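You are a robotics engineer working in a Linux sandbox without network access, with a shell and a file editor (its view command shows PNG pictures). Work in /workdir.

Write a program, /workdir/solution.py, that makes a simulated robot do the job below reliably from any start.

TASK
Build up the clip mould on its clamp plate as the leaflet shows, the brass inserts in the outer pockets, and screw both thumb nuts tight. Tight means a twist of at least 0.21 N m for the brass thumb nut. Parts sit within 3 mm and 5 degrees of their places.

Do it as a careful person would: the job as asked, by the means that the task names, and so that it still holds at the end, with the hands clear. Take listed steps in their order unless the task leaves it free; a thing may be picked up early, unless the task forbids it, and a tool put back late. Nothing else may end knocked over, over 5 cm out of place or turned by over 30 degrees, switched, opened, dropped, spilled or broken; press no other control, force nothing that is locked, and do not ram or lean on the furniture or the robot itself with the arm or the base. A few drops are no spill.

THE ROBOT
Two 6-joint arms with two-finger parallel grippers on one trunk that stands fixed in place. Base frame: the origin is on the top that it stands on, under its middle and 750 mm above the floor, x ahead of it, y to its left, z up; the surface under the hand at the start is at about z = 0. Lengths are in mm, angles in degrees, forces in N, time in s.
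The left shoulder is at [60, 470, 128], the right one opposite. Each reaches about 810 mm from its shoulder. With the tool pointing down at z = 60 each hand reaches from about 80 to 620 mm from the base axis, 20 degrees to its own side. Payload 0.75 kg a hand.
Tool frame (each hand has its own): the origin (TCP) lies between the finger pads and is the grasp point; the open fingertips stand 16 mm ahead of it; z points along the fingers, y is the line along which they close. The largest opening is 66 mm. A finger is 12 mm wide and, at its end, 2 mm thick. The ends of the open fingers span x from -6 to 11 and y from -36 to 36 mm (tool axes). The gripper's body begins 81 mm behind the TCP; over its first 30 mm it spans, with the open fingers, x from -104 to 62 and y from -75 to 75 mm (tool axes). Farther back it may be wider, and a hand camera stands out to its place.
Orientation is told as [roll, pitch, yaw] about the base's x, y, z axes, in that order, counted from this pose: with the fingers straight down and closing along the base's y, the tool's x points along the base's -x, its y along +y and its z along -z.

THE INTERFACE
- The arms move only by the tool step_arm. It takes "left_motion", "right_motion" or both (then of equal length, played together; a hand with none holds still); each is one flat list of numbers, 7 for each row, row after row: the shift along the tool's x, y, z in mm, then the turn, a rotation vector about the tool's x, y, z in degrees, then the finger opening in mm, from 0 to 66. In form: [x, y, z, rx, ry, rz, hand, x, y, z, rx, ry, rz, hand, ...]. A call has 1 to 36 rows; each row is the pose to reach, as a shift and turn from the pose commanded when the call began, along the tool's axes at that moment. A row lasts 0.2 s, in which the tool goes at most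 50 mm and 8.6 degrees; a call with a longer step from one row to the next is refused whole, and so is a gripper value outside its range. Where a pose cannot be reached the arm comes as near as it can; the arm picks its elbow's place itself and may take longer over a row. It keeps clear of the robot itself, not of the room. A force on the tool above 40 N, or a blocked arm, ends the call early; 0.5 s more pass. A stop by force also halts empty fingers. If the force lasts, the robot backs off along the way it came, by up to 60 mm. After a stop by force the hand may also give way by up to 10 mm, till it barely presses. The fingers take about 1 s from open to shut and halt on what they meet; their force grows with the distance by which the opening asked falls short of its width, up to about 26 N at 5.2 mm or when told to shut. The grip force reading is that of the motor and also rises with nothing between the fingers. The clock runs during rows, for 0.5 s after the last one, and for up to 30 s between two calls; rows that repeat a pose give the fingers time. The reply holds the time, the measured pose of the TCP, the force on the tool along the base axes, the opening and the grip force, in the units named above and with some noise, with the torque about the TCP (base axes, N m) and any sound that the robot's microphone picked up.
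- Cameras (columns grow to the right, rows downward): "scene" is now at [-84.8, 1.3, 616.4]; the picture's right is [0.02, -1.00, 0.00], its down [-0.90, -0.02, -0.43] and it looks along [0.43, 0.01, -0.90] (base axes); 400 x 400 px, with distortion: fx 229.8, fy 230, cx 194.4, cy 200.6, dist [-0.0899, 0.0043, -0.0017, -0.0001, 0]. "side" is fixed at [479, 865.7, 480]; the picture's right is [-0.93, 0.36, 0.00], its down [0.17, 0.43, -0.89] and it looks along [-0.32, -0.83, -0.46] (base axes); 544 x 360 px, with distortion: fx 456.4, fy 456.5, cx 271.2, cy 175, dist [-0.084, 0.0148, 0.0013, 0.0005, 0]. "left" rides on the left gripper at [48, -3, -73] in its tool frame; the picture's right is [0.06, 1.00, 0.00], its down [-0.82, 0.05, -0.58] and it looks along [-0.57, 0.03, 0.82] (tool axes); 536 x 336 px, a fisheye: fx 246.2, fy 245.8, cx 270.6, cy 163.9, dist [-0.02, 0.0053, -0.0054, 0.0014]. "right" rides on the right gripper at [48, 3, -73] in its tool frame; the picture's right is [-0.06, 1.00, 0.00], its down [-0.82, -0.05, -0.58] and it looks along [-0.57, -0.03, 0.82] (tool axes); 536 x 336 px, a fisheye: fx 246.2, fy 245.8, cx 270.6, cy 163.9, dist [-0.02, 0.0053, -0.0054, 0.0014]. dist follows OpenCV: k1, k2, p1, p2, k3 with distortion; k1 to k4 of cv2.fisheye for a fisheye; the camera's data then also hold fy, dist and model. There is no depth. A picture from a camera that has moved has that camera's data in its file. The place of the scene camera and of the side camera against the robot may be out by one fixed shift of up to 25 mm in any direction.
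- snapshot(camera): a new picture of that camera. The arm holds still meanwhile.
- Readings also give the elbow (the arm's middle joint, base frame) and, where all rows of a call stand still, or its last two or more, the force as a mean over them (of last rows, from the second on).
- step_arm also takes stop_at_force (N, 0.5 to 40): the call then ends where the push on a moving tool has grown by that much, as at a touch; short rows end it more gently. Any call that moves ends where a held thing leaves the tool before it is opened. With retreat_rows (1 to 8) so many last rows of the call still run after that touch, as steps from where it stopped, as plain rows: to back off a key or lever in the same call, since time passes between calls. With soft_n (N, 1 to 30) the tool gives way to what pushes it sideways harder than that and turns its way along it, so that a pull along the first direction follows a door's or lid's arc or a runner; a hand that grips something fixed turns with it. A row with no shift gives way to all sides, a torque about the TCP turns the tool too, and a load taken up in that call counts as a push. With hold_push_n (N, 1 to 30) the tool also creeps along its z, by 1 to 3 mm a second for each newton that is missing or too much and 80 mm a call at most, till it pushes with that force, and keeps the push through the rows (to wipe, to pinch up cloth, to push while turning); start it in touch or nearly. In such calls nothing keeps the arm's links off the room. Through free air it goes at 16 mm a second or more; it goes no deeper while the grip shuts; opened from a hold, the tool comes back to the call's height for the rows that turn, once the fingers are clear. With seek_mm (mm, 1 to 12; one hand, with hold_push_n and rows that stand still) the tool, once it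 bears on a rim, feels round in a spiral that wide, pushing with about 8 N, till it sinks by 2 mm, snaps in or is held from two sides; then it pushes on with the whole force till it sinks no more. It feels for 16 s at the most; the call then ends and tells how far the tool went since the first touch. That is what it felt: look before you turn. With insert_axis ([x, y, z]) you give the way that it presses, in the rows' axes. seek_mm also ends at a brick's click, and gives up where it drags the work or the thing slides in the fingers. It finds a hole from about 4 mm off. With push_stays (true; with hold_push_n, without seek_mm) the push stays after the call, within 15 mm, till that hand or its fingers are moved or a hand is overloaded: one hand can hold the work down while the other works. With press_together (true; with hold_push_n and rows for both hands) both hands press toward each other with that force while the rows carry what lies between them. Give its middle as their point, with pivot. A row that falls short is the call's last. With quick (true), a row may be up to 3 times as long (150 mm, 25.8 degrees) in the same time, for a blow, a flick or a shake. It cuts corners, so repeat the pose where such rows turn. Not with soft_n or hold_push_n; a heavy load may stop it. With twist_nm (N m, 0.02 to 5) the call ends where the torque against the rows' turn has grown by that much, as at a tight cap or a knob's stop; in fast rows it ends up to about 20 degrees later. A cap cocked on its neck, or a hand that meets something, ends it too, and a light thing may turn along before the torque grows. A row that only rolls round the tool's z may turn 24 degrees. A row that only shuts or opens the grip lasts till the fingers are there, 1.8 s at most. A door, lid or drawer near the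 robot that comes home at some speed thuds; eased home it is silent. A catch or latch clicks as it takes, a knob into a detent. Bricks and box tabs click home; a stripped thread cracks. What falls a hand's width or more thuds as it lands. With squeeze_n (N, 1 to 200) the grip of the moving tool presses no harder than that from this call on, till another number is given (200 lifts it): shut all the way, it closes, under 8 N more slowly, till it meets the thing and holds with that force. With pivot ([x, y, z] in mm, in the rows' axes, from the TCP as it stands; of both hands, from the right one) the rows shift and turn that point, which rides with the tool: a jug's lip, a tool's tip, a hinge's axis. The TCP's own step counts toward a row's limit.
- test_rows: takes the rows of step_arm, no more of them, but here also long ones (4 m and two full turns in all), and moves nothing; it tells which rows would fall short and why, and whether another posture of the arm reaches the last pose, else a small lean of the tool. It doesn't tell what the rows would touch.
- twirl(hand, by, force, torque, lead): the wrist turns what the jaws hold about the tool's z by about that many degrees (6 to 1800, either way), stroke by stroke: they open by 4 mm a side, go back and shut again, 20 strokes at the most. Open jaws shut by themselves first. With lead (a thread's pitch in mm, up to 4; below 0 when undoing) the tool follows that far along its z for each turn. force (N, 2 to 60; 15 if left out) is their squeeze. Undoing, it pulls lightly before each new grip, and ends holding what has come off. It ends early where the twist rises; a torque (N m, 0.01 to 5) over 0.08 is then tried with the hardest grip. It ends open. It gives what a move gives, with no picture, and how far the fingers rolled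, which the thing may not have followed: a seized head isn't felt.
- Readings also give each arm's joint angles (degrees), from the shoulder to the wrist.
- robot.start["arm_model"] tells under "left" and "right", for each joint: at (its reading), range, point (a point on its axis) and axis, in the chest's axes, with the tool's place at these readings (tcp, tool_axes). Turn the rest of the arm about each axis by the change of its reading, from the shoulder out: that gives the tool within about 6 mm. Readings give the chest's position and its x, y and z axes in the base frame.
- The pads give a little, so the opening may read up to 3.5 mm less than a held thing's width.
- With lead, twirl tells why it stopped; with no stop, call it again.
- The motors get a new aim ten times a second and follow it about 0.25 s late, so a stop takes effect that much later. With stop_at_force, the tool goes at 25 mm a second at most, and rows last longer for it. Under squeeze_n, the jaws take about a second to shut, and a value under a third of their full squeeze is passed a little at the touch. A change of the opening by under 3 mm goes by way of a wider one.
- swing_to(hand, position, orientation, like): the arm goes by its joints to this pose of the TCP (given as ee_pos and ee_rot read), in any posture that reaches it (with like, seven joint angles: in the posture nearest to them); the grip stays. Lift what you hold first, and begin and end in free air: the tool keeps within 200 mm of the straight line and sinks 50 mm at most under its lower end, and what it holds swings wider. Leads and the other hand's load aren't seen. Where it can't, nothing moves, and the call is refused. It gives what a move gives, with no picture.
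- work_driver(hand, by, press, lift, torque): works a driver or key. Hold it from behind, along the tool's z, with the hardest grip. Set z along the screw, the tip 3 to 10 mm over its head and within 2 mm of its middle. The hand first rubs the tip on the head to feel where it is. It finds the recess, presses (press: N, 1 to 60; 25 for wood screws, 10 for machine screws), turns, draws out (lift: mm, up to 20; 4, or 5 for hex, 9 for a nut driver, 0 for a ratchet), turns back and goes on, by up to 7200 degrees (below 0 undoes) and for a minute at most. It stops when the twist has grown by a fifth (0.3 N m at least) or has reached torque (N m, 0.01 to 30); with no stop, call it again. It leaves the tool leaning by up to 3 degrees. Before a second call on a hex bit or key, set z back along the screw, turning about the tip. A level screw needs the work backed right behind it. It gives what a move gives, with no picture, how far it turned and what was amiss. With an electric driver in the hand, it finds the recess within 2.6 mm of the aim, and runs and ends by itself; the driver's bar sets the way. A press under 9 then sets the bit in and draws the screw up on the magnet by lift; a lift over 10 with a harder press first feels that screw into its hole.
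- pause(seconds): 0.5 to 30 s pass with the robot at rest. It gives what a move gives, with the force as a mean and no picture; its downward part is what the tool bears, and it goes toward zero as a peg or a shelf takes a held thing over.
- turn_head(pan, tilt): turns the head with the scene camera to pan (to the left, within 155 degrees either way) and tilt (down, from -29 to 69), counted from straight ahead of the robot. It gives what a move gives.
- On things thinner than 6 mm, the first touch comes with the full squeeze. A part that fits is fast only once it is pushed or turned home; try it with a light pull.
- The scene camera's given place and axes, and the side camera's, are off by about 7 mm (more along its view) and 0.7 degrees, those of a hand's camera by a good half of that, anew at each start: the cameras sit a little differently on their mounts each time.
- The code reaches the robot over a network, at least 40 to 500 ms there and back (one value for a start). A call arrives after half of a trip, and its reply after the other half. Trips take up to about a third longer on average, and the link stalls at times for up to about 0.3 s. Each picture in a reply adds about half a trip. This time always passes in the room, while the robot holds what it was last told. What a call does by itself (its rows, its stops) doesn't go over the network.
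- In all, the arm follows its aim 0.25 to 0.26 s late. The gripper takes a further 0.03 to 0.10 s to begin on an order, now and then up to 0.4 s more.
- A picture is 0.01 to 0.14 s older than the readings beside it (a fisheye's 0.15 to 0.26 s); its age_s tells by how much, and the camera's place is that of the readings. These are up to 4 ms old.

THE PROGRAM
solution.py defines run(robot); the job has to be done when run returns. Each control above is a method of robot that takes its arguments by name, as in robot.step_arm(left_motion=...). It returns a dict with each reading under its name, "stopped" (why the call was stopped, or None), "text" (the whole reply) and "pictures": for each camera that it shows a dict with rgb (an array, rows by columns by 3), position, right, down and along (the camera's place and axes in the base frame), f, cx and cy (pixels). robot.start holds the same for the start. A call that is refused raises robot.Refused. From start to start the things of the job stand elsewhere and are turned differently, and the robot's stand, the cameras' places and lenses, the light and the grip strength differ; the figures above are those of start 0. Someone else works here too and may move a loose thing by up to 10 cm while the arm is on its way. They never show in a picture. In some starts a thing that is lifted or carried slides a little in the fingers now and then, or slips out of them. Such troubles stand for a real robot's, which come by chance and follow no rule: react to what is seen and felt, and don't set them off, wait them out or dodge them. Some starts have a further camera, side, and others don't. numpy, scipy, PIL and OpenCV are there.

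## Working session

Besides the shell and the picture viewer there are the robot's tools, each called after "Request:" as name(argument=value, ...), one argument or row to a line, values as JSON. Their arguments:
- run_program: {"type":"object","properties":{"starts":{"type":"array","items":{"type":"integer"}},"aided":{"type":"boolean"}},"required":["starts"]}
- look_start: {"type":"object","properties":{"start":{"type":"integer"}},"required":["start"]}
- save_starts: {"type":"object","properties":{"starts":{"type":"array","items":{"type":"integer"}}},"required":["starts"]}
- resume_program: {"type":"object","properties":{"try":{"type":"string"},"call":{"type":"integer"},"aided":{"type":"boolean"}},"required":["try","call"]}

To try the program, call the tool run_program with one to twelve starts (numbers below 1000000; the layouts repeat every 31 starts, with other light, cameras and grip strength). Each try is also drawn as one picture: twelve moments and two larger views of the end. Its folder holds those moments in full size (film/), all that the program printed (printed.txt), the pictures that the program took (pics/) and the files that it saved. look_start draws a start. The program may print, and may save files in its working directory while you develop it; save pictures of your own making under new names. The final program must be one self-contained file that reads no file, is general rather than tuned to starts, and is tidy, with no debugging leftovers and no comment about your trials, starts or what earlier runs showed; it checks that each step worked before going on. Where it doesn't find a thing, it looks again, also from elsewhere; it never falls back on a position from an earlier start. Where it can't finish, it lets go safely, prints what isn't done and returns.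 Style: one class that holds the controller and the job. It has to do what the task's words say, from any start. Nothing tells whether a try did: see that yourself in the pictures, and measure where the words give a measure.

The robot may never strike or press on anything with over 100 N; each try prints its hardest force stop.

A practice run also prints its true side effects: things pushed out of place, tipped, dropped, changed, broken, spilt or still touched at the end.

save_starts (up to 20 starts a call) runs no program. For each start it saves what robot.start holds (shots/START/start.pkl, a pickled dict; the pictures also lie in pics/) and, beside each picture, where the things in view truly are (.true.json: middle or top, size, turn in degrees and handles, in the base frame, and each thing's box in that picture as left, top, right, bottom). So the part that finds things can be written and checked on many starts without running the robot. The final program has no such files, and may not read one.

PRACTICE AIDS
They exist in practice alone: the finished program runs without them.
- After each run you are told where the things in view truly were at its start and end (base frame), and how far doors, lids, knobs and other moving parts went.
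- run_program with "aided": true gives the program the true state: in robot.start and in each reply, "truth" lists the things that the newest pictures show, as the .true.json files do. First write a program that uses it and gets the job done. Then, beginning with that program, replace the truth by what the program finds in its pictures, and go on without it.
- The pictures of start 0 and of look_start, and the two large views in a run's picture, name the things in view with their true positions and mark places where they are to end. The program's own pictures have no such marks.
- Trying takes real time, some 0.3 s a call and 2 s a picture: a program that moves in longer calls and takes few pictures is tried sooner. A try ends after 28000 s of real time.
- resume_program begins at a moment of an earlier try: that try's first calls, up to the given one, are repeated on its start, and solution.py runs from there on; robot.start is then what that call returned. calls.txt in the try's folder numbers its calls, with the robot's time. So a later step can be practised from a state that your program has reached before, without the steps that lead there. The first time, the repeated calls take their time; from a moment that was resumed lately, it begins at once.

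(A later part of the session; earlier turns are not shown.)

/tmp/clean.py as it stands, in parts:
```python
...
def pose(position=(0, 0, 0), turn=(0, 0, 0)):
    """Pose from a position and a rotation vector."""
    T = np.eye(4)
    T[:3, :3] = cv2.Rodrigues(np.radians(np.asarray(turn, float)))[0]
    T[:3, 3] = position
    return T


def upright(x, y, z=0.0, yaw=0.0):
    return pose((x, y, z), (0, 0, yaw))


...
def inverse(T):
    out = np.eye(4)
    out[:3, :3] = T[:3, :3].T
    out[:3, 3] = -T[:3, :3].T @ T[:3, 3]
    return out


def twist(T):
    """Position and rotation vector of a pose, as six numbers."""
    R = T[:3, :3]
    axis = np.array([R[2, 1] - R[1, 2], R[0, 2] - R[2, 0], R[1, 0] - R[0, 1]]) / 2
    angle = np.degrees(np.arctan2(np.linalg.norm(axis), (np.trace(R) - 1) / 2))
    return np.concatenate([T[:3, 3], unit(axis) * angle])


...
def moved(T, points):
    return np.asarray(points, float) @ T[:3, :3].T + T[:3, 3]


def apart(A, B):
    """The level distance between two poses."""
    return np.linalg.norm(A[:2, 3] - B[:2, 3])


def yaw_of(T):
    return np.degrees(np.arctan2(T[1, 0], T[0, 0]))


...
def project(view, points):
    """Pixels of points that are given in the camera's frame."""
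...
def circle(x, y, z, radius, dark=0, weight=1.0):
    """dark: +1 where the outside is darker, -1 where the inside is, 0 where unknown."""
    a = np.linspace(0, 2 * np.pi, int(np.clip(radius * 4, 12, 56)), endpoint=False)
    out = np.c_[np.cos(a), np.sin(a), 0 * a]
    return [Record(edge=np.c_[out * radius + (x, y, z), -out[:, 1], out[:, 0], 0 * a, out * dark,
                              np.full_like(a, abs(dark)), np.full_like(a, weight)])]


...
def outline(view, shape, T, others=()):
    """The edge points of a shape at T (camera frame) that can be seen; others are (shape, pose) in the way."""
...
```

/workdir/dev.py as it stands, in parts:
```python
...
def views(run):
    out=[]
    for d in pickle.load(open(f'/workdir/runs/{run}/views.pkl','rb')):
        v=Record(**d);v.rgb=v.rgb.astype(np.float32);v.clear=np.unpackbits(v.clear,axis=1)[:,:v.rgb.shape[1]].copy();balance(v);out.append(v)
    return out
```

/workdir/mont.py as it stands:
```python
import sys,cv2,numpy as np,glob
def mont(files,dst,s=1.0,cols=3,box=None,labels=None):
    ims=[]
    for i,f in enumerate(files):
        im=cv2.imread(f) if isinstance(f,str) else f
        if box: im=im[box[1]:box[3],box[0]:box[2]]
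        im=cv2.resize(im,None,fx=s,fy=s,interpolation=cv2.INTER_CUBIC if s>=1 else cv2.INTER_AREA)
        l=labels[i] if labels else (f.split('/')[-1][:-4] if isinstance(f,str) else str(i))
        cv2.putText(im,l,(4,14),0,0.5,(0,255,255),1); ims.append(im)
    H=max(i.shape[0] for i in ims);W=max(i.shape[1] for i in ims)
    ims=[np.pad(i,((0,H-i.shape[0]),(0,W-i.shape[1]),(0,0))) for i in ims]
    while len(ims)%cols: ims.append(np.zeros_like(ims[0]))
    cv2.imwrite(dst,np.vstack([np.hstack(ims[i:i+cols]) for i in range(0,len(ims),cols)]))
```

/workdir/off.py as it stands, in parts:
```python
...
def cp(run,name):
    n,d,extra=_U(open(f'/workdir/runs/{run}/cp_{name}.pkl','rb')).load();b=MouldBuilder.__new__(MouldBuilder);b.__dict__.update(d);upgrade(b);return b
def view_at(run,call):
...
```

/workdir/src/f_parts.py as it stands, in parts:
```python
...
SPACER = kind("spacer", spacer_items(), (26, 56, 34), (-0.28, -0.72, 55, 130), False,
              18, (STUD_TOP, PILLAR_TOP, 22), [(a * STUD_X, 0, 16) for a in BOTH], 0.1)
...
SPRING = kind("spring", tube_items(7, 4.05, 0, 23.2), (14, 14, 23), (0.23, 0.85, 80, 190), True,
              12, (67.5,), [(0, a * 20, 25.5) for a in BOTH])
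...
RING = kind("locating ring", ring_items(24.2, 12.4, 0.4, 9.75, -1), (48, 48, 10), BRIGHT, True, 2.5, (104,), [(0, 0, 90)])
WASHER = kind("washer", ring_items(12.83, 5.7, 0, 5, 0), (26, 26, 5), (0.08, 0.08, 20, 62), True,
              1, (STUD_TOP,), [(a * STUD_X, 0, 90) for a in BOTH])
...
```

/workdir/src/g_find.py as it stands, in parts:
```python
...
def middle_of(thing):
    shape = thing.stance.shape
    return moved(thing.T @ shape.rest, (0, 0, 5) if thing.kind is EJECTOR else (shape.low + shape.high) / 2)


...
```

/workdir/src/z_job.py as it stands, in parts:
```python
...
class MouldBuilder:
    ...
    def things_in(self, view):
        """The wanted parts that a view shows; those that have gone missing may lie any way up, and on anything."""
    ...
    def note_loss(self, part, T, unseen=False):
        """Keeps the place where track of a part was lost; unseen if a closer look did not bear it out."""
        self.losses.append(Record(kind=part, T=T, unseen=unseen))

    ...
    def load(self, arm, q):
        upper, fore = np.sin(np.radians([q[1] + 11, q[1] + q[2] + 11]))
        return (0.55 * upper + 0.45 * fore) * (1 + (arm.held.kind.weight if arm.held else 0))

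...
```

```bash
cd /workdir && cat >> off.py <<'E'
    if len(b.state)==60:
        x,y,a=b.state[54:57];b.assumed={54:upright(x,y,0,a),60:pose()};b.state=np.r_[b.state[:54],np.zeros(12)]
        D=np.zeros((66,66));ix=np.r_[:54,54,55,59];D[np.ix_(ix,ix)]=b.doubt[:57,:57];b.doubt=D
        b.losses=[];b.loose_nuts=[Record(x=x,z=z,strokes=0) for x,z in b.loose_nuts.items()]
        for t in b.things: t.perched=False
E
cat > t_per.py <<'E'
from off import *
from mont import mont
cv2.setNumThreads(1)
CASES={'26':('washer1',WASHER,(386,-224,16),[533,536,538,540]),'8':('spacer1',SPACER,(329,3,50),[76,78,80]),'17':('spring1',SPRING,(309,173,28),[152,154,156]),
 '0':('sprue0',RING,(459,-282,17),[443,445,447]),'6':('spring1',SPRING,(126,-120,12),None)}
def draw(v,things):
    im=cv2.resize((255*(v.rgb/255)**.8).astype(np.uint8)[...,::-1].copy(),None,fx=3,fy=3,interpolation=cv2.INTER_CUBIC)
    for t in things:
        for p in outline(v,t.stance.shape,inverse(v.T)@t.T).pixels: cv2.circle(im,(int(p[0]*3+1),int(p[1]*3+1)),1,(0,0,255) if t.perched else (0,255,0),-1)
    return im
def one(s):
    name,part,true,calls=CASES[s];run='028_start'+s;b=cp(run,name);b.gone_missing={part.name};b.note_loss(part,pose(true));out=[];txt=''
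    if calls is None:
        calls=[v['call'] for v in pickle.load(open(f'runs/{run}/views.pkl','rb')) if v['call']>190 and apart(v['T'],pose(true))<200][:5]
    for n in calls:
        v=view_at(run,n);t0=time.time();things=[t for t in b.things_in(v) if t.kind is part]
        txt+=f'{s} {n} cam {v.T[:3,3].round()} {time.time()-t0:.1f}s true {true}\n'
        for t in things: txt+=f'     {t.perched} q{t.stance.quarters} {middle_of(t).round()} tilt {twist(t.T@upright(0,0,0,-yaw_of(t.T)))[3:5].round()} share {t.share:.2f} match {t.match:.2f} face {t.face:.2f}\n'
        im=draw(v,things);c=(project(v,moved(inverse(v.T),true))*3).astype(int);im=np.pad(im,((130,130),(130,130),(0,0)));c=np.clip(c,0,(1607,1007))
        out.append((im[c[1]:c[1]+260,c[0]:c[0]+260].copy(),f'{s}:{n}'))
    return txt,out
if __name__=='__main__':
    from multiprocessing import Pool
    o=[]
    with Pool(2) as p:
        for txt,out in p.imap(one,sys.argv[1:] or list(CASES)): print(txt,end='');o+=out
    mont([a for a,b in o],'v/a.png',1,6,labels=[b for a,b in o])
E
ls runs/028_start26/cp_* runs/028_start0/cp_* | tr '\n' ' '; python t_per.py
```

```text
runs/028_start0/cp_black0.pkl runs/028_start0/cp_black1.pkl runs/028_start0/cp_brass0.pkl runs/028_start0/cp_brass1.pkl runs/028_start0/cp_core0.pkl runs/028_start0/cp_cover0.pkl runs/028_start0/cp_ejector0.pkl runs/028_start0/cp_map.pkl runs/028_start0/cp_spacer0.pkl runs/028_start0/cp_spacer1.pkl runs/028_start0/cp_spring0.pkl runs/028_start0/cp_spring1.pkl runs/028_start0/cp_sprue0.pkl runs/028_start26/cp_black0.pkl runs/028_start26/cp_black1.pkl runs/028_start26/cp_brass0.pkl runs/028_start26/cp_brass1.pkl runs/028_start26/cp_core0.pkl runs/028_start26/cp_cover0.pkl runs/028_start26/cp_ejector0.pkl runs/028_start26/cp_locating0.pkl runs/028_start26/cp_map.pkl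 runs/028_start26/cp_spacer0.pkl runs/028_start26/cp_spacer1.pkl runs/028_start26/cp_spring0.pkl runs/028_start26/cp_spring1.pkl runs/028_start26/cp_sprue0.pkl runs/028_start26/cp_washer1.pkl 26 533 cam [ 406. -262.  208.] 0.8s true (386, -224, 16)
     True q0 [ 389. -223.   10.] tilt [-39.  -1.] share 0.86 match 0.69 face 0.74
26 536 cam [ 330. -260.  271.] 0.8s true (386, -224, 16)
26 538 cam [ 392. -306.  321.] 0.7s true (386, -224, 16)
26 540 cam [ 317. -185.  321.] 0.8s true (386, -224, 16)
     True q0 [ 391. -224.    9.] tilt [ 16. -19.] share 0.91 match 0.80 face 0.75
8 76 cam [277.  99. 279.] 9.8s true (329, 3, 50)
     True q0 [339.  61.  39.] tilt [-0. -0.] share 1.00 match 0.91 face 0.92
     True q1 [349.  71.  23.] tilt [ 3. -7.] share 0.87 match 0.76 face 0.80
8 78 cam [228.  36. 325.] 8.5s true (329, 3, 50)
     True q0 [339.  61.  36.] tilt [0. 0.] share 0.98 match 0.85 face 0.96
     True q1 [351.  74.  19.] tilt [ 4. -8.] share 0.84 match 0.73 face 0.81
8 80 cam [352. 109. 328.] 7.7s true (329, 3, 50)
     True q0 [338.  59.  34.] tilt [-5.  0.] share 0.98 match 0.90 face 0.93
     True q1 [342.  69.  26.] tilt [-4.  2.] share 0.90 match 0.82 face 0.85
17 152 cam [166. 303. 276.] 5.4s true (309, 173, 28)
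     True q0 [315. 172.  20.] tilt [-1. -2.] share 0.91 match 0.73 face 0.92
17 154 cam [124. 235. 326.] 5.8s true (309, 173, 28)
     True q1 [139.  68.  82.] tilt [-22.  21.] share 0.99 match 0.88 face 0.46
     True q0 [316. 175.  20.] tilt [-0. -3.] share 0.90 match 0.75 face 0.58
17 156 cam [242. 322. 325.] 4.7s true (309, 173, 28)
     True q1 [156.  53.  47.] tilt [10.  9.] share 0.99 match 0.88 face 0.39
     True q0 [312. 172.  19.] tilt [-1. -1.] share 0.99 match 0.82 face 0.74
0 443 cam [ 373. -229.  273.] 1.4s true (459, -282, 17)
0 445 cam [ 436. -269.  331.] 1.0s true (459, -282, 17)
0 447 cam [ 352. -155.  331.] 0.9s true (459, -282, 17)
6 198 cam [153.  57. 281.] 5.1s true (126, -120, 12)
6 217 cam [145. -56. 285.] 6.0s true (126, -120, 12)
     True q1 [ 263. -235.   45.] tilt [-25. -19.] share 1.00 match 0.84 face 0.36
6 229 cam [ 189. -295.  285.] 8.0s true (126, -120, 12)
     True q1 [ 249. -270.   93.] tilt [  3. -20.] share 0.99 match 0.87 face 0.55
6 233 cam [  48. -115.  285.] 6.5s true (126, -120, 12)
     True q1 [ 54. -96.  98.] tilt [-7.  7.] share 1.00 match 0.91 face 0.57
     True q1 [ 130. -122.    5.] tilt [-34.   4.] share 0.99 match 0.89 face 0.78
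6 235 cam [ 307. -116.  344.] 6.4s true (126, -120, 12)
     True q1 [ 282. -223.   99.] tilt [-24.   9.] share 1.00 match 0.88 face 0.49
     True q1 [ 81. -94.  48.] tilt [15. -1.] share 0.92 match 0.73 face 0.38
```

```bash
cd /workdir && ls && wc -l src/*.py && cat mk.sh && cat final.py && cat t_per.py
```

```text
cstat.py
dbg.py
det.pkl
dev.py
e1.py
ed.py
exp.py
exp2.py
exp3.py
exp4.py
final.py
jl.py
mk.sh
mock.py
mont.py
off.py
old
ov.py
pics
pk.py
plot.py
runs
seg.sh
shots
sid.py
sid2.py
sm.sh
solution.py
src
st1.py
st2.py
st3.py
st4.py
st5.py
st6.py
st7.py
st8.py
start0
t1.py
t2.py
t3.py
t_a.py
t_cav.py
t_d2.py
t_det.py
t_held.py
t_mould.py
t_per.py
t_w2.py
t_w3.py
t_w4.py
t_w5.py
t_w6.py
t_wash.py
tx.py
up.py
v
   81 src/a_head.py
   78 src/b_cam.py
  259 src/c_fit.py
   51 src/d_hand.py
   73 src/e_kin.py
  192 src/f_parts.py
  198 src/g_find.py
 1021 src/z_job.py
 1953 total
#!/bin/sh
cat src/[a-z]_*.py dbg.py ${1:-exp.py} > solution.py
"""build the clean solution from src/"""
import glob,re,ast,sys
s=''.join(open(f).read() for f in sorted(glob.glob('/workdir/src/[a-z]_*.py')))
s=''.join(l for l in s.splitlines(True) if not re.match(r'\s*(say|checkpoint)\(',l))
s+='\n\ndef run(robot):\n    MouldBuilder(robot).work()\n'
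ast.parse(s)
open(sys.argv[1] if len(sys.argv)>1 else '/workdir/solution.py','w').write(s)
print(len(s.splitlines()),'lines; longest',max(map(len,s.splitlines())))
from off import *
from mont import mont
cv2.setNumThreads(1)
CASES={'26':('washer1',WASHER,(386,-224,16),[533,536,538,540]),'8':('spacer1',SPACER,(329,3,50),[76,78,80]),'17':('spring1',SPRING,(309,173,28),[152,154,156]),
 '0':('sprue0',RING,(459,-282,17),[443,445,447]),'6':('spring1',SPRING,(126,-120,12),None)}
def draw(v,things):
    im=cv2.resize((255*(v.rgb/255)**.8).astype(np.uint8)[...,::-1].copy(),None,fx=3,fy=3,interpolation=cv2.INTER_CUBIC)
    for t in things:
        for p in outline(v,t.stance.shape,inverse(v.T)@t.T).pixels: cv2.circle(im,(int(p[0]*3+1),int(p[1]*3+1)),1,(0,0,255) if t.perched else (0,255,0),-1)
    return im
def one(s):
    name,part,true,calls=CASES[s];run='028_start'+s;b=cp(run,name);b.gone_missing={part.name};b.note_loss(part,pose(true));out=[];txt=''
    if calls is None:
        calls=[v['call'] for v in pickle.load(open(f'runs/{run}/views.pkl','rb')) if v['call']>190 and apart(v['T'],pose(true))<200][:5]
    for n in calls:
        v=view_at(run,n);t0=time.time();things=[t for t in b.things_in(v) if t.kind is part]
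        txt+=f'{s} {n} cam {v.T[:3,3].round()} {time.time()-t0:.1f}s true {true}\n'
        for t in things: txt+=f'     {t.perched} q{t.stance.quarters} {middle_of(t).round()} tilt {twist(t.T@upright(0,0,0,-yaw_of(t.T)))[3:5].round()} share {t.share:.2f} match {t.match:.2f} face {t.face:.2f}\n'
        im=draw(v,things);c=(project(v,moved(inverse(v.T),true))*3).astype(int);im=np.pad(im,((130,130),(130,130),(0,0)));c=np.clip(c,0,(1607,1007))
        out.append((im[c[1]:c[1]+260,c[0]:c[0]+260].copy(),f'{s}:{n}'))
    return txt,out
if __name__=='__main__':
    from multiprocessing import Pool
    o=[]
    with Pool(2) as p:
        for txt,out in p.imap(one,sys.argv[1:] or list(CASES)): print(txt,end='');o+=out
    mont([a for a,b in o],'v/a.png',1,6,labels=[b for a,b in o])
```

```bash
cd /workdir && cat src/a_head.py src/f_parts.py src/g_find.py
```

```text
"""Builds up the clip mould on its clamp plate and tightens both thumb nuts.

Lengths are in mm, angles in degrees unless a name says otherwise; poses are 4 x 4 matrices.
The arms are soft and their readings only roughly true, so every grasp and every fit is
steered by the hand cameras: wire models of the parts are fitted to the edges in the pictures.
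"""
from functools import lru_cache
from types import SimpleNamespace as Record

import cv2
import numpy as np


# ---------------------------------------------------------------- poses

def pose(position=(0, 0, 0), turn=(0, 0, 0)):
    """Pose from a position and a rotation vector."""
    T = np.eye(4)
    T[:3, :3] = cv2.Rodrigues(np.radians(np.asarray(turn, float)))[0]
    T[:3, 3] = position
    return T


def upright(x, y, z=0.0, yaw=0.0):
    return pose((x, y, z), (0, 0, yaw))


def from_axes(position, axes):
    """Pose from a position and three axes that are only roughly square to each other."""
    T = pose(position)
    u, _, vt = np.linalg.svd(np.array(axes, float).T)
    T[:3, :3] = u @ vt
    return T


def inverse(T):
    out = np.eye(4)
    out[:3, :3] = T[:3, :3].T
    out[:3, 3] = -T[:3, :3].T @ T[:3, 3]
    return out


def twist(T):
    """Position and rotation vector of a pose, as six numbers."""
    R = T[:3, :3]
    axis = np.array([R[2, 1] - R[1, 2], R[0, 2] - R[2, 0], R[1, 0] - R[0, 1]]) / 2
    angle = np.degrees(np.arctan2(np.linalg.norm(axis), (np.trace(R) - 1) / 2))
    return np.concatenate([T[:3, 3], unit(axis) * angle])


def lifted(T, by):
    return pose((0, 0, by)) @ T


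def moved(T, points):
    return np.asarray(points, float) @ T[:3, :3].T + T[:3, 3]


def apart(A, B):
    """The level distance between two poses."""
    return np.linalg.norm(A[:2, 3] - B[:2, 3])


def yaw_of(T):
    return np.degrees(np.arctan2(T[1, 0], T[0, 0]))


def tilt_of(T):
    return np.degrees(np.arccos(np.clip(abs(T[2, 2]), 0, 1)))


def wrap(angle, period=360.0):
    return (angle + period / 2) % period - period / 2


def unit(v):
    return v / (np.linalg.norm(v, axis=-1, keepdims=True) + 1e-12)


DOWN = pose(turn=(0, 180, 0))



# ---------------------------------------------------------------- the kit
# Each part has its origin in the middle of its underside, with x along the mould's length.

PLATE_TOP, PILLAR_TOP, STUD_TOP, STUD_X = 16.0, 87.5, 112.3, 66.0
THREAD_START, NUT_SEAT, PITCH = 104.5, 95.0, 1.5
BOTH = (-1, 1)

# Colours against the mat: red-green and yellow-blue per light, and the least and the most light.
MAT, WOOD, WHITE, BRIGHT = (0, 0, 55, 128), (0.3, 0.5, 80, 190), (0.03, 0.05, 150, 400), (0.04, 0.04, 122, 400)
GLARE = (0.04, 0.02, 55, 115)       # black steel that mirrors the light


def clamp_plate_items():
    items = block(214.5, 91, 1.6, PLATE_TOP, foot=0.3, step=4)
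    for a in BOTH:
        items += post(a * STUD_X, 0, 5.8, PLATE_TOP, PILLAR_TOP, top=0, foot=0.3)
        items += post(a * STUD_X, 0, 4.67, PILLAR_TOP, STUD_TOP)
        items += post(a * 29, a * 19, 3.85, PLATE_TOP, 32, top=0.5, side=0.3, foot=0.3)
        for b in BOTH:
            items += post(a * 96, b * 34, 5.15, PLATE_TOP, 18.7, -1, side=0, foot=0.5)
            items += post(a * STUD_X, b * 19, 3.05, PLATE_TOP, 22, top=0.3, side=0.3, foot=0.3)
    return items


def spacer_items():
    return (block(25.8, 55.6, 0, 34, foot=0.7) + circle(0, 0, 34, 6.3, -1)
            + circle(0, 19, 34, 3.3, -1) + circle(0, -19, 34, 3.3, -1))


def ejector_items():
    items = block(100, 56, 0, 9.5)
    for a in BOTH:
        items += circle(a * 29, a * 19, 9.5, 4.3, -1) + post(0, a * 20, 3, 9.5, 51.5, foot=0.3)
        items += post(a * 17, 0, 2, 9.5, 58, foot=0.3) + post(a * 41, 0, 2, 9.5, 58, foot=0.3)
    return items


def core_items():
    items = block(160, 56, 0, 18, 1, foot=0.3, step=3)
    for a in BOTH:
        items += circle(a * STUD_X, 0, 18, 6.15, -1) + circle(0, a * 20, 18, 3.6, -1)
        items += frame(a * 17, 0, 18, 21, 35) + frame(a * 41, 0, 18, 21, 35)
        for x, y, radius in ((STUD_X, 0, 6.15), (0, 20, 3.6), (17, 0, 2.6), (41, 0, 2.6)):
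            items += circle(a * x, a * y, 0, radius, -1)
    return items


def cover_items():
    items = block(160, 56, 0, 22, 1, foot=0.3, step=3) + frame(0, 0, 0, 105, 39)
    for x, z in ((-STUD_X, 0), (STUD_X, 0), (-STUD_X, 22), (0, 22), (STUD_X, 22)):
        items += circle(x, 0, z, 6.15, -1)
    return items


def insert_items():
    return block(20, 34, 0, 16, foot=0.7, step=1.5) + circle(0, 0, 16, 2.9, -1)


def tube_items(radius, bore, low, high):
    return post(0, 0, radius, low, high, side=1, foot=0.5) + circle(0, 0, high, bore, -1)


def ring_items(radius, bore, low, high, dark):
    return (post(0, 0, radius, low, high, side=1, foot=0.5, bore=bore) + circle(0, 0, high, bore, dark)
            + circle(0, 0, low, bore))


def bush_items():
    return (post(0, 0, 11.92, 10.5, 23, top=0, side=1, foot=0.7) + circle(0, 0, 24.5, 10.83)
            + circle(0, 0, 24.5, 2.3, -1) + post(0, 0, 5.8, 0, 10.5, top=0, side=1, foot=0.7))


def stand_items():
    items = block(152, 44, 0, 4, foot=0, step=3) + block(28, 28, 4, 18, foot=0) + circle(0, 0, 18, 6, -1)
    return items + [item for a in BOTH for item in solid((a * 52 - 8.5, -17.5, 4), (a * 52 + 8.5, 17.5, 13))]


def leaflet_items():
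    """The leaflet's board, before it is leaned back."""
    items = line((0, -210, 0), (0, 210, 0), (0, 0, -1), step=6) + solid((0.5, -210, 0), (150, 210, 297))
    return items + [item for a in BOTH for item in line((0, a * 210, 0), (0, a * 210, 110), (0, a, 0), step=3)]


def corner_items():
    """A leaflet that stands far to the right, of which the left corner of its foot shows."""
    return (line((0, 0, 0), (0, -130, 0), (0, 0, -1), step=3) + line((0, 0, 0), (130, 0, 0), (0, 1, 0), step=3)
            + [item for z in range(0, 260, 40) for item in solid((0.47 * z + 1, -420, z), (190, -1, z + 40))])


def body_items(feet, neck, column):
    """The post of the robot's head and the columns of its arms, with these radii."""
    items = post(0, 0, 54, 0, 48) + [item for z in range(40, 560, 40) for item in post(-0.138 * z, 0, neck, z, z + 40)]
    return items + [item for x, y in feet for item in post(x, y, 104, 0, 14) + post(x, y, column, 0, 185)]


def shifted(items, offset):
    out = []
    for item in items:
        if hasattr(item, "edge"):
            out.append(Record(edge=item.edge + np.r_[offset, np.zeros(8)]))
        elif hasattr(item, "box"):
            out.append(Record(box=item.box + offset))
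        else:
            out.append(Record(post=np.add(item.post, (*offset[:2], 0, offset[2], offset[2], 0, 0))))
    return out


def kind(name, items, size, colour, round_=False, tips=0.0, catches=(), seats=(), weight=0.0, rest=pose()):
    """tips: height of the finger tips on the part; catches: heights at which it can catch on its way down."""
    part = Record(name=name, items=items, shape=model(items), size=np.array(size, float), colour=colour, round=round_,
                  tips=tips, catches=catches, seats=list(seats), weight=weight, tumbles=[])
    part.stances = [stance_of(part, rest, size, 0 if round_ else 180)]
    return part


def stance_of(part, rest, size, period, ground=MAT, colour=None):
    """A way in which a part can rest, some quarter turns from upright; after period it looks the same again."""
    return Record(kind=part, rest=rest, shape=model(part.items, rest), size=np.array(size, float), period=period,
                  ground=ground, colour=colour or part.colour, quarters=round(1 - rest[2, 2]), grips=[])


def tipped(part, turn, period):
    """The stance of a part that is turned over by a rotation vector."""
    T = pose(turn=turn)
    size = np.abs(T[:3, :3]) @ part.size
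    return stance_of(part, pose((0, 0, size[2] / 2)) @ T @ pose((0, 0, -part.size[2] / 2)), size, period)


LEAFLET = kind("leaflet", leaflet_items(), (200, 420, 265), WHITE, rest=pose(turn=(0, 25, 0)))
FAR_LEAFLET = kind("leaflet", corner_items(), (100, 100, 265), WHITE)
CLAMP_PLATE = kind("clamp plate", clamp_plate_items(), (214.5, 91, STUD_TOP), (0, -0.03, 70, 170))
STAND = kind("stand", stand_items(), (152, 44, 18), WOOD)
SPACER = kind("spacer", spacer_items(), (26, 56, 34), (-0.28, -0.72, 55, 130), False,
              18, (STUD_TOP, PILLAR_TOP, 22), [(a * STUD_X, 0, 16) for a in BOTH], 0.1)
EJECTOR = kind("ejector plate", ejector_items(), (100, 56, 58), (1.34, 0.8, 45, 110), False,
               3, (32,), [(0, 0, 16)], 0.15)
SPRING = kind("spring", tube_items(7, 4.05, 0, 23.2), (14, 14, 23), (0.23, 0.85, 80, 190), True,
              12, (67.5,), [(0, a * 20, 25.5) for a in BOTH])
CORE = kind("core plate", core_items(), (160, 56, 18), BRIGHT, False,
            4, (STUD_TOP, PILLAR_TOP, 74, 67.5), [(0, 0, 50)], 0.35)
BRASS_INSERT = kind("brass insert", insert_items(), (20, 34, 16), (0.25, 0.59, 70, 200), False,
                    10, (74, 68), [(a * 41, 0, 60) for a in BOTH])
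BLACK_INSERT = kind("black insert", insert_items(), (20, 34, 16), (0.02, 0, 35, 125), False,
                    10, (74, 68), [(a * 17, 0, 60) for a in BOTH])
COVER = kind("cover plate", cover_items(), (160, 56, 22), BRIGHT, False,
             7, (STUD_TOP, PILLAR_TOP, 76), [(0, 0, 68)], 0.45)
BUSH = kind("sprue bush", bush_items(), (24, 24, 24.5), (0.53, 0.58, 65, 150), True, 14, (90,), [(0, 0, 78.5)])
RING = kind("locating ring", ring_items(24.2, 12.4, 0.4, 9.75, -1), (48, 48, 10), BRIGHT, True, 2.5, (104,), [(0, 0, 90)])
WASHER = kind("washer", ring_items(12.83, 5.7, 0, 5, 0), (26, 26, 5), (0.08, 0.08, 20, 62), True,
              1, (STUD_TOP,), [(a * STUD_X, 0, 90) for a in BOTH])
NUT = kind("thumb nut", tube_items(14.87, 5.45, 5.2, 17) + post(0, 0, 10, 0, 5.2, top=0, foot=0.5), (30, 30, 17), (0.38, 0.91, 65, 170), True,
           7, (STUD_TOP,), [(a * STUD_X, 0, THREAD_START) for a in BOTH])
WASHER.stances.append(stance_of(WASHER, pose((0, 0, 13)), (26, 26, 18), 0, WOOD))
BUSH.stances.append(tipped(BUSH, (0, 90, 0), 360))
SPRING.stances.append(tipped(SPRING, (0, 90, 0), 180))
WASHER.tumbles += [stance_of(WASHER, way.rest, way.size, 0, way.ground, GLARE) for way in WASHER.stances]
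BUSH.tumbles.append(tipped(BUSH, (0, 180, 0), 0))
NUT.tumbles.append(stance_of(NUT, pose((-11, 0, 15), (0, 90, 0)), (17, 30, 30), 360))
for fallen in (SPACER, BRASS_INSERT, BLACK_INSERT):
    fallen.tumbles += [tipped(fallen, (0, 90, 0), 180), tipped(fallen, (90, 0, 0), 180)]
for fallen in (CORE, COVER):
    fallen.tumbles += [tipped(fallen, (0, 90, 0), 360), tipped(fallen, (0, 180, 0), 180)]
ORDER = [SPACER, EJECTOR, SPRING, CORE, BRASS_INSERT, BLACK_INSERT, COVER, BUSH, RING, WASHER, NUT]


def turns_of(period):
    """The turns that leave a thing looking the same."""
    return range(0, 360, period or 30)


def grips(stance):
    """Ways to take hold of a part in a stance, the plain ones first: the tool's pose in the part's frame."""
    part, hand = stance.kind, hand_points(66)
    middle = moved(stance.rest, (0, 0, part.tips + 4))
    for lean in () if stance.grips else (0, 12, -12, 25, -25, 45, -45):
        for yaw in range(0, stance.period or 90, 90):
            for shift in (0, -4) if part is EJECTOR else (0,):
                T = pose(middle, (0, 0, yaw)) @ DOWN @ pose((shift, 0, 0), (0, lean, 0)) @ pose((-PAD_X, 0, 4 - TIP_Z))
                lowest = moved(T, FINGER_HULLS[0][:2])[:, 2].min()
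                T = inverse(stance.rest) @ lifted(T, max(1 - lowest, 0))
                width = part.size[np.abs(T[:3, 1]).argmax()]
                if width < 60 and abs(T[2, 1]) < 0.5 and gap(part.shape, pose(), moved(T, hand[hand[:, 2] < -60])) > 20:
                    stance.grips.append(Record(T=T, width=width, opening=min(width + 16, 66), lean=abs(lean)))
    return stance.grips


def landing(part, T):
    """The most upright stance in which a part can be set down from a grip, and the part's pose in it."""
    options = [(stance, stance.rest @ upright(0, 0, 0, turn)) for stance in part.stances + part.tumbles for turn in (0, 180)]
    return next(((stance, rest) for stance, rest in options if (rest @ T)[2, 2] < -0.6), options[0])


# ---------------------------------------------------------------- finding things on the table

TABLE = np.array([(-60, -700), (720, 720)], float)      # the part of the table that is searched
DOUBTFUL = 2000.0       # stands for the distance of a thing that seemed to lie on its side in a slanting view


def likeness(chan, colour):
    light = np.maximum(chan[..., 0], 20)
    red, yellow, darkest, lightest = colour
    off = ((chan[..., 1] / light - red) ** 2 + (chan[..., 2] / light - yellow) ** 2
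           ) / (0.09 + 0.1 * np.hypot(red, yellow)) ** 2
    off += (np.maximum(np.maximum(darkest - light, light - lightest), 0) / 10) ** 2
    return np.exp(-off / 2).astype(np.float32)


def colour_at(view, points, colour):
    """How like a colour a view is at points in the base frame, and which of them it shows."""
    pixels = project(view, moved(inverse(view.T), points))
    return likeness(lookup(view.chan, pixels[None])[0], colour), in_sight(view, pixels)


def ground_plan(view):
    """The view redrawn on the table's level, with the directions of its edges as doubled angles."""
    eye = view.T[:3, 3]
    cell, reach = max(1.05 * eye[2] / view.f[0], 1.0), 1.43 * eye[2]
    low, high = np.maximum(eye[:2] - reach, TABLE[0]), np.minimum(eye[:2] + reach, TABLE[1])
    xy = np.stack(np.meshgrid(*(np.arange(a, b, cell) for a, b in zip(low, high))), -1)
    pixels = project(view, moved(inverse(view.T), np.dstack([xy, 0 * xy[..., 0]])))
    seen = in_sight(view, pixels) & (np.linalg.norm(xy - eye[:2], axis=2) < reach)
    x, y, width, height = cv2.boundingRect(seen.astype(np.uint8))
    if min(width, height) < 10:
        return None
    xy, pixels, seen = (a[y:y + height, x:x + width] for a in (xy, pixels, seen))
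    chan = lookup(view.chan, pixels)
    smooth = cv2.GaussianBlur(chan, (0, 0), 0.8)
    dx, dy = (cv2.Sobel(smooth, cv2.CV_32F, *d, scale=1 / 8) for d in ((1, 0), (0, 1)))
    size = np.sqrt((dx ** 2 + dy ** 2).sum(2)) + 1e-3
    edges = np.dstack([(dx ** 2 - dy ** 2).sum(2), (2 * dx * dy).sum(2)]) * (seen / size / (size + 5))[..., None]
    return Record(xy=xy, cell=cell, chan=chan, seen=seen, edges=edges.astype(np.float32))


def pattern(shape):
    """The edges of a shape's main level as seen from straight above: places, directions, weights, level."""
    if not hasattr(shape, "pattern"):
        sky = Record(f=np.full(2, 2000.0), c=np.full(2, 300.0), k=np.zeros(5), fisheye=False, clear=np.ones((600, 600)))
        seen = outline(sky, shape, inverse(pose((0, 0, 2000), (180, 0, 0))))
        z = seen.points[:, 2]
        level = z[((np.abs(z[:, None] - z) < 3) @ seen.weight).argmax()]
        keep = np.abs(z - level) < 4
        shape.pattern = (seen.points[keep, :2], np.arctan2(-seen.normal[keep, 1], seen.normal[keep, 0]),
                         seen.weight[keep] / seen.weight[keep].sum(), level)
    return shape.pattern


def guesses(view, plan, stance, most=4, least=0.58, base=0.0):
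    """The places on the table, or so high above it, where the edges and the colours suit a stance best."""
    points, angles, weights, level = pattern(stance.shape)
    eye = view.T[:3, 3]
    if eye[2] < base + level + 70:
        return []
    swell = eye[2] / (eye[2] - base - level)
    points = points * swell / plan.cell
    radius, narrow = int(np.linalg.norm(points, axis=1).max()) + 3, int(0.7 * stance.size[:2].min() / plan.cell)
    colour = likeness(plan.chan, stance.colour) * plan.seen
    x, y, width, height = cv2.boundingRect((cv2.blur(colour, (narrow, narrow)) > 0.25).astype(np.uint8))
    if not width:
        return []
    image = cv2.copyMakeBorder(np.dstack([plan.edges, colour]), *[radius] * 4, cv2.BORDER_CONSTANT)
    image = image[y:y + height + 2 * radius, x:x + width + 2 * radius]
    yaws = np.linspace(0, stance.period, int(stance.period * radius / 170) + 1, endpoint=False)
    score, best, found = np.zeros((height, width), np.float32), np.zeros((height, width)), []
    for yaw in np.radians(yaws):
        at = np.round(points @ [[np.cos(yaw), np.sin(yaw)], [-np.sin(yaw), np.cos(yaw)]]).astype(np.int32) + radius
        edges, face = np.zeros((2 * radius + 1,) * 2 + (2,), np.float32), np.zeros((2 * radius + 1,) * 2, np.float32)
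        np.add.at(edges, (at[:, 1], at[:, 0]), np.c_[np.cos(2 * (angles + yaw)), np.sin(2 * (angles + yaw))] * weights[:, None])
        cv2.fillConvexPoly(face, cv2.convexHull(at), 1)
        match = cv2.matchTemplate(image, np.dstack([edges, face * (0.4 / face.sum())]), cv2.TM_CCORR)
        best[match > score] = np.degrees(yaw)
        score = np.maximum(score, match)
    while len(found) < most and score.max() > least:
        row, col = np.unravel_index(score.argmax(), score.shape)
        middle = eye[:2] + (plan.xy[y + row, x + col] - eye[:2]) / swell
        found.append(upright(*middle, base, best[row, col]))
        cv2.circle(score, (int(col), int(row)), narrow, 0, -1)
    return found


def rim(stance, grow, z):
    """Points round a stance's footprint, so far outside it."""
    a = np.linspace(0, 2 * np.pi, 32, endpoint=False)
    way = np.c_[np.cos(a), np.sin(a)]
    if stance.period:
        way /= np.abs(way).max(1, keepdims=True)
    return np.c_[way * (stance.size[:2] / 2 + grow), np.full(32, z)]


def thing_at(stance, T, distance, perched=False):
    """An entry of the map, seen from a distance; a perched thing lies on another one or leans on it."""
    return Record(kind=stance.kind, stance=stance, T=T if perched else upright(*T[:2, 3], 0, yaw_of(T)),
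                  distance=distance, perched=perched, misses=[])


def verify(view, stance, place, perched=False):
    """Fits a stance near a place, and weighs its edges, its colour and the ground round it."""
    prior = inverse(view.T) @ place
    doubt = np.diag(np.square([*((6, 6, 12, 12, 12) if perched else (4, 4, 2.5, 1, 1)), 6 if stance.period else 0.01]))
    found = fit(view, stance.shape, prior, prior, doubt, (), (4, 3, 2) if perched else (3, 2))
    T, level = view.T @ found.T, pattern(stance.shape)[3]
    face, shown = colour_at(view, moved(T, rim(stance, -0.13 * stance.size[:2].min(), level)), stance.colour)
    ground, open_ = colour_at(view, moved(T, rim(stance, 5 + 0.1 * level, level)), stance.ground)
    distance = np.linalg.norm(found.T[:3, 3])
    thing = thing_at(stance, T, DOUBTFUL if stance.quarters and view.T[2, 3] < 0.9 * distance else distance, perched)
    thing.share, thing.match = found.share, found.share - 0.4 * found.rms
    thing.merit = found.count * (2 - 1 / max(found.share, 0.01)) * (0.65 if stance.quarters == 1 else 1)
    thing.shown, thing.face = shown.mean(), face[shown].sum() / max(shown.sum(), 1)
    thing.ground = ground[open_].sum() / max(open_.sum(), 1)
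    return thing


def middle_of(thing):
    shape = thing.stance.shape
    return moved(thing.T @ shape.rest, (0, 0, 5) if thing.kind is EJECTOR else (shape.low + shape.high) / 2)


def top_of(thing):
    return moved(thing.T @ thing.stance.rest, thing.stance.shape.edges[:, :3])[:, 2].max()


def in_line(a, b, eye):
    """Whether two points are seen in about the same direction."""
    return np.linalg.norm(np.cross(unit(a - eye), b - eye)) < 11


def clash(a, b, eye):
    """Whether two things take the same place in a view, so that only one of them can be real."""
    if a.perched or b.perched:
        return a.kind is b.kind and in_line(middle_of(a), middle_of(b), eye)
    if any(one.kind is STAND and other.stance.ground is WOOD for one, other in ((a, b), (b, a))):
        return False
    return any(behind(one.stance.shape, one.T, middle_of(other), eye)
               or gap(one.stance.shape, one.T, moved(other.T, rim(other.stance, 0, middle_of(one)[2]))) < -4
               for one, other in ((a, b), (b, a)))


def detect(view, plan, stances, fixed):
    """The things in these stances that a view shows on the table; fixed are the (shape, pose) known to be there."""
    eye = view.T[:3, 3]
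    candidates = [verify(view, stance, place) for stance in stances for place in guesses(view, plan, stance)
                  if not any(behind(shape, T, moved(place, (0, 0, 6)), eye) for shape, T in fixed)]
    things = []
    for thing in sorted(candidates, key=lambda thing: -thing.merit):
        if (thing.share > 0.8 and min(thing.face, thing.ground) > 0.35 and thing.shown > 0.85
                and not any(clash(thing, other, eye) for other in things)):
            things.append(thing)
    return things


def detect_perched(view, plan, part, possible):
    """Where a view shows a fallen part at any height and tilt, among the places that are possible for it."""
    def best(things, most):
        kept = []
        for thing in sorted(things, key=lambda thing: -thing.match):
            if (thing.face > 0.35 and thing.shown > 0.85 and possible(thing)
                    and not any(clash(thing, other, view.T[:3, 3]) for other in kept)):
                kept.append(thing)
        return kept[:most]

    def tilted(thing):
        pivot = pose((0, 0, pattern(thing.stance.shape)[3]))
        turns = [(tilt * np.cos(a), tilt * np.sin(a), 0) for tilt in (15, 32) for a in np.arange(8) * np.pi / 4]
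        return [verify(view, thing.stance, thing.T @ pivot @ pose(turn=turn) @ inverse(pivot), True) for turn in turns]

    found = []
    for stance in part.stances[:1] + [stance for stance in part.stances + part.tumbles if stance.quarters]:
        rough = [verify(view, stance, place, True) for base in np.arange(5, 115, 10 + 600 / stance.size.max())
                 for place in guesses(view, plan, stance, 3, 0.5, base)]
        found += [fine for thing in best(rough, 3) for fine in [thing] + tilted(thing)]
    return best([thing for thing in found if thing.share > 0.8], 2)


def find_leaflets(view):
    """The leaflets in a view of the head's camera, as (shape, pose); their size tells the camera's true height."""
    plan, eye, found = ground_plan(view), view.T[:3, 3], []
    for part, period, levels in ((LEAFLET, 180, (-28, -9, 9, 28)), (FAR_LEAFLET, 360, (0,))):
        stance = stance_of(part, part.stances[0].rest, part.size, period)
        places = [upright(*(T[:3, 3] + (eye - T[:3, 3]) * z / eye[2]), wrap(yaw_of(T), period))
                  for T in guesses(view, plan, stance, 6, 0.8) for z in levels]
        fits = [locate(view, stance.shape, inverse(view.T) @ T, (5, 12, 5, 0.1, 0.1, 1.9))
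                for T in places if abs(yaw_of(T)) < 45]
        for result in sorted(fits, key=lambda result: -result.count):
            T = view.T @ result.T
            T[2, 3] = 0
            edge = moved(T @ stance.rest, stance.shape.edges[:, :3])
            if result.share > 0.7 and all(gap(shape, other, edge) > 20 for shape, other in found):
                found.append((stance.shape, T))
    return found
```

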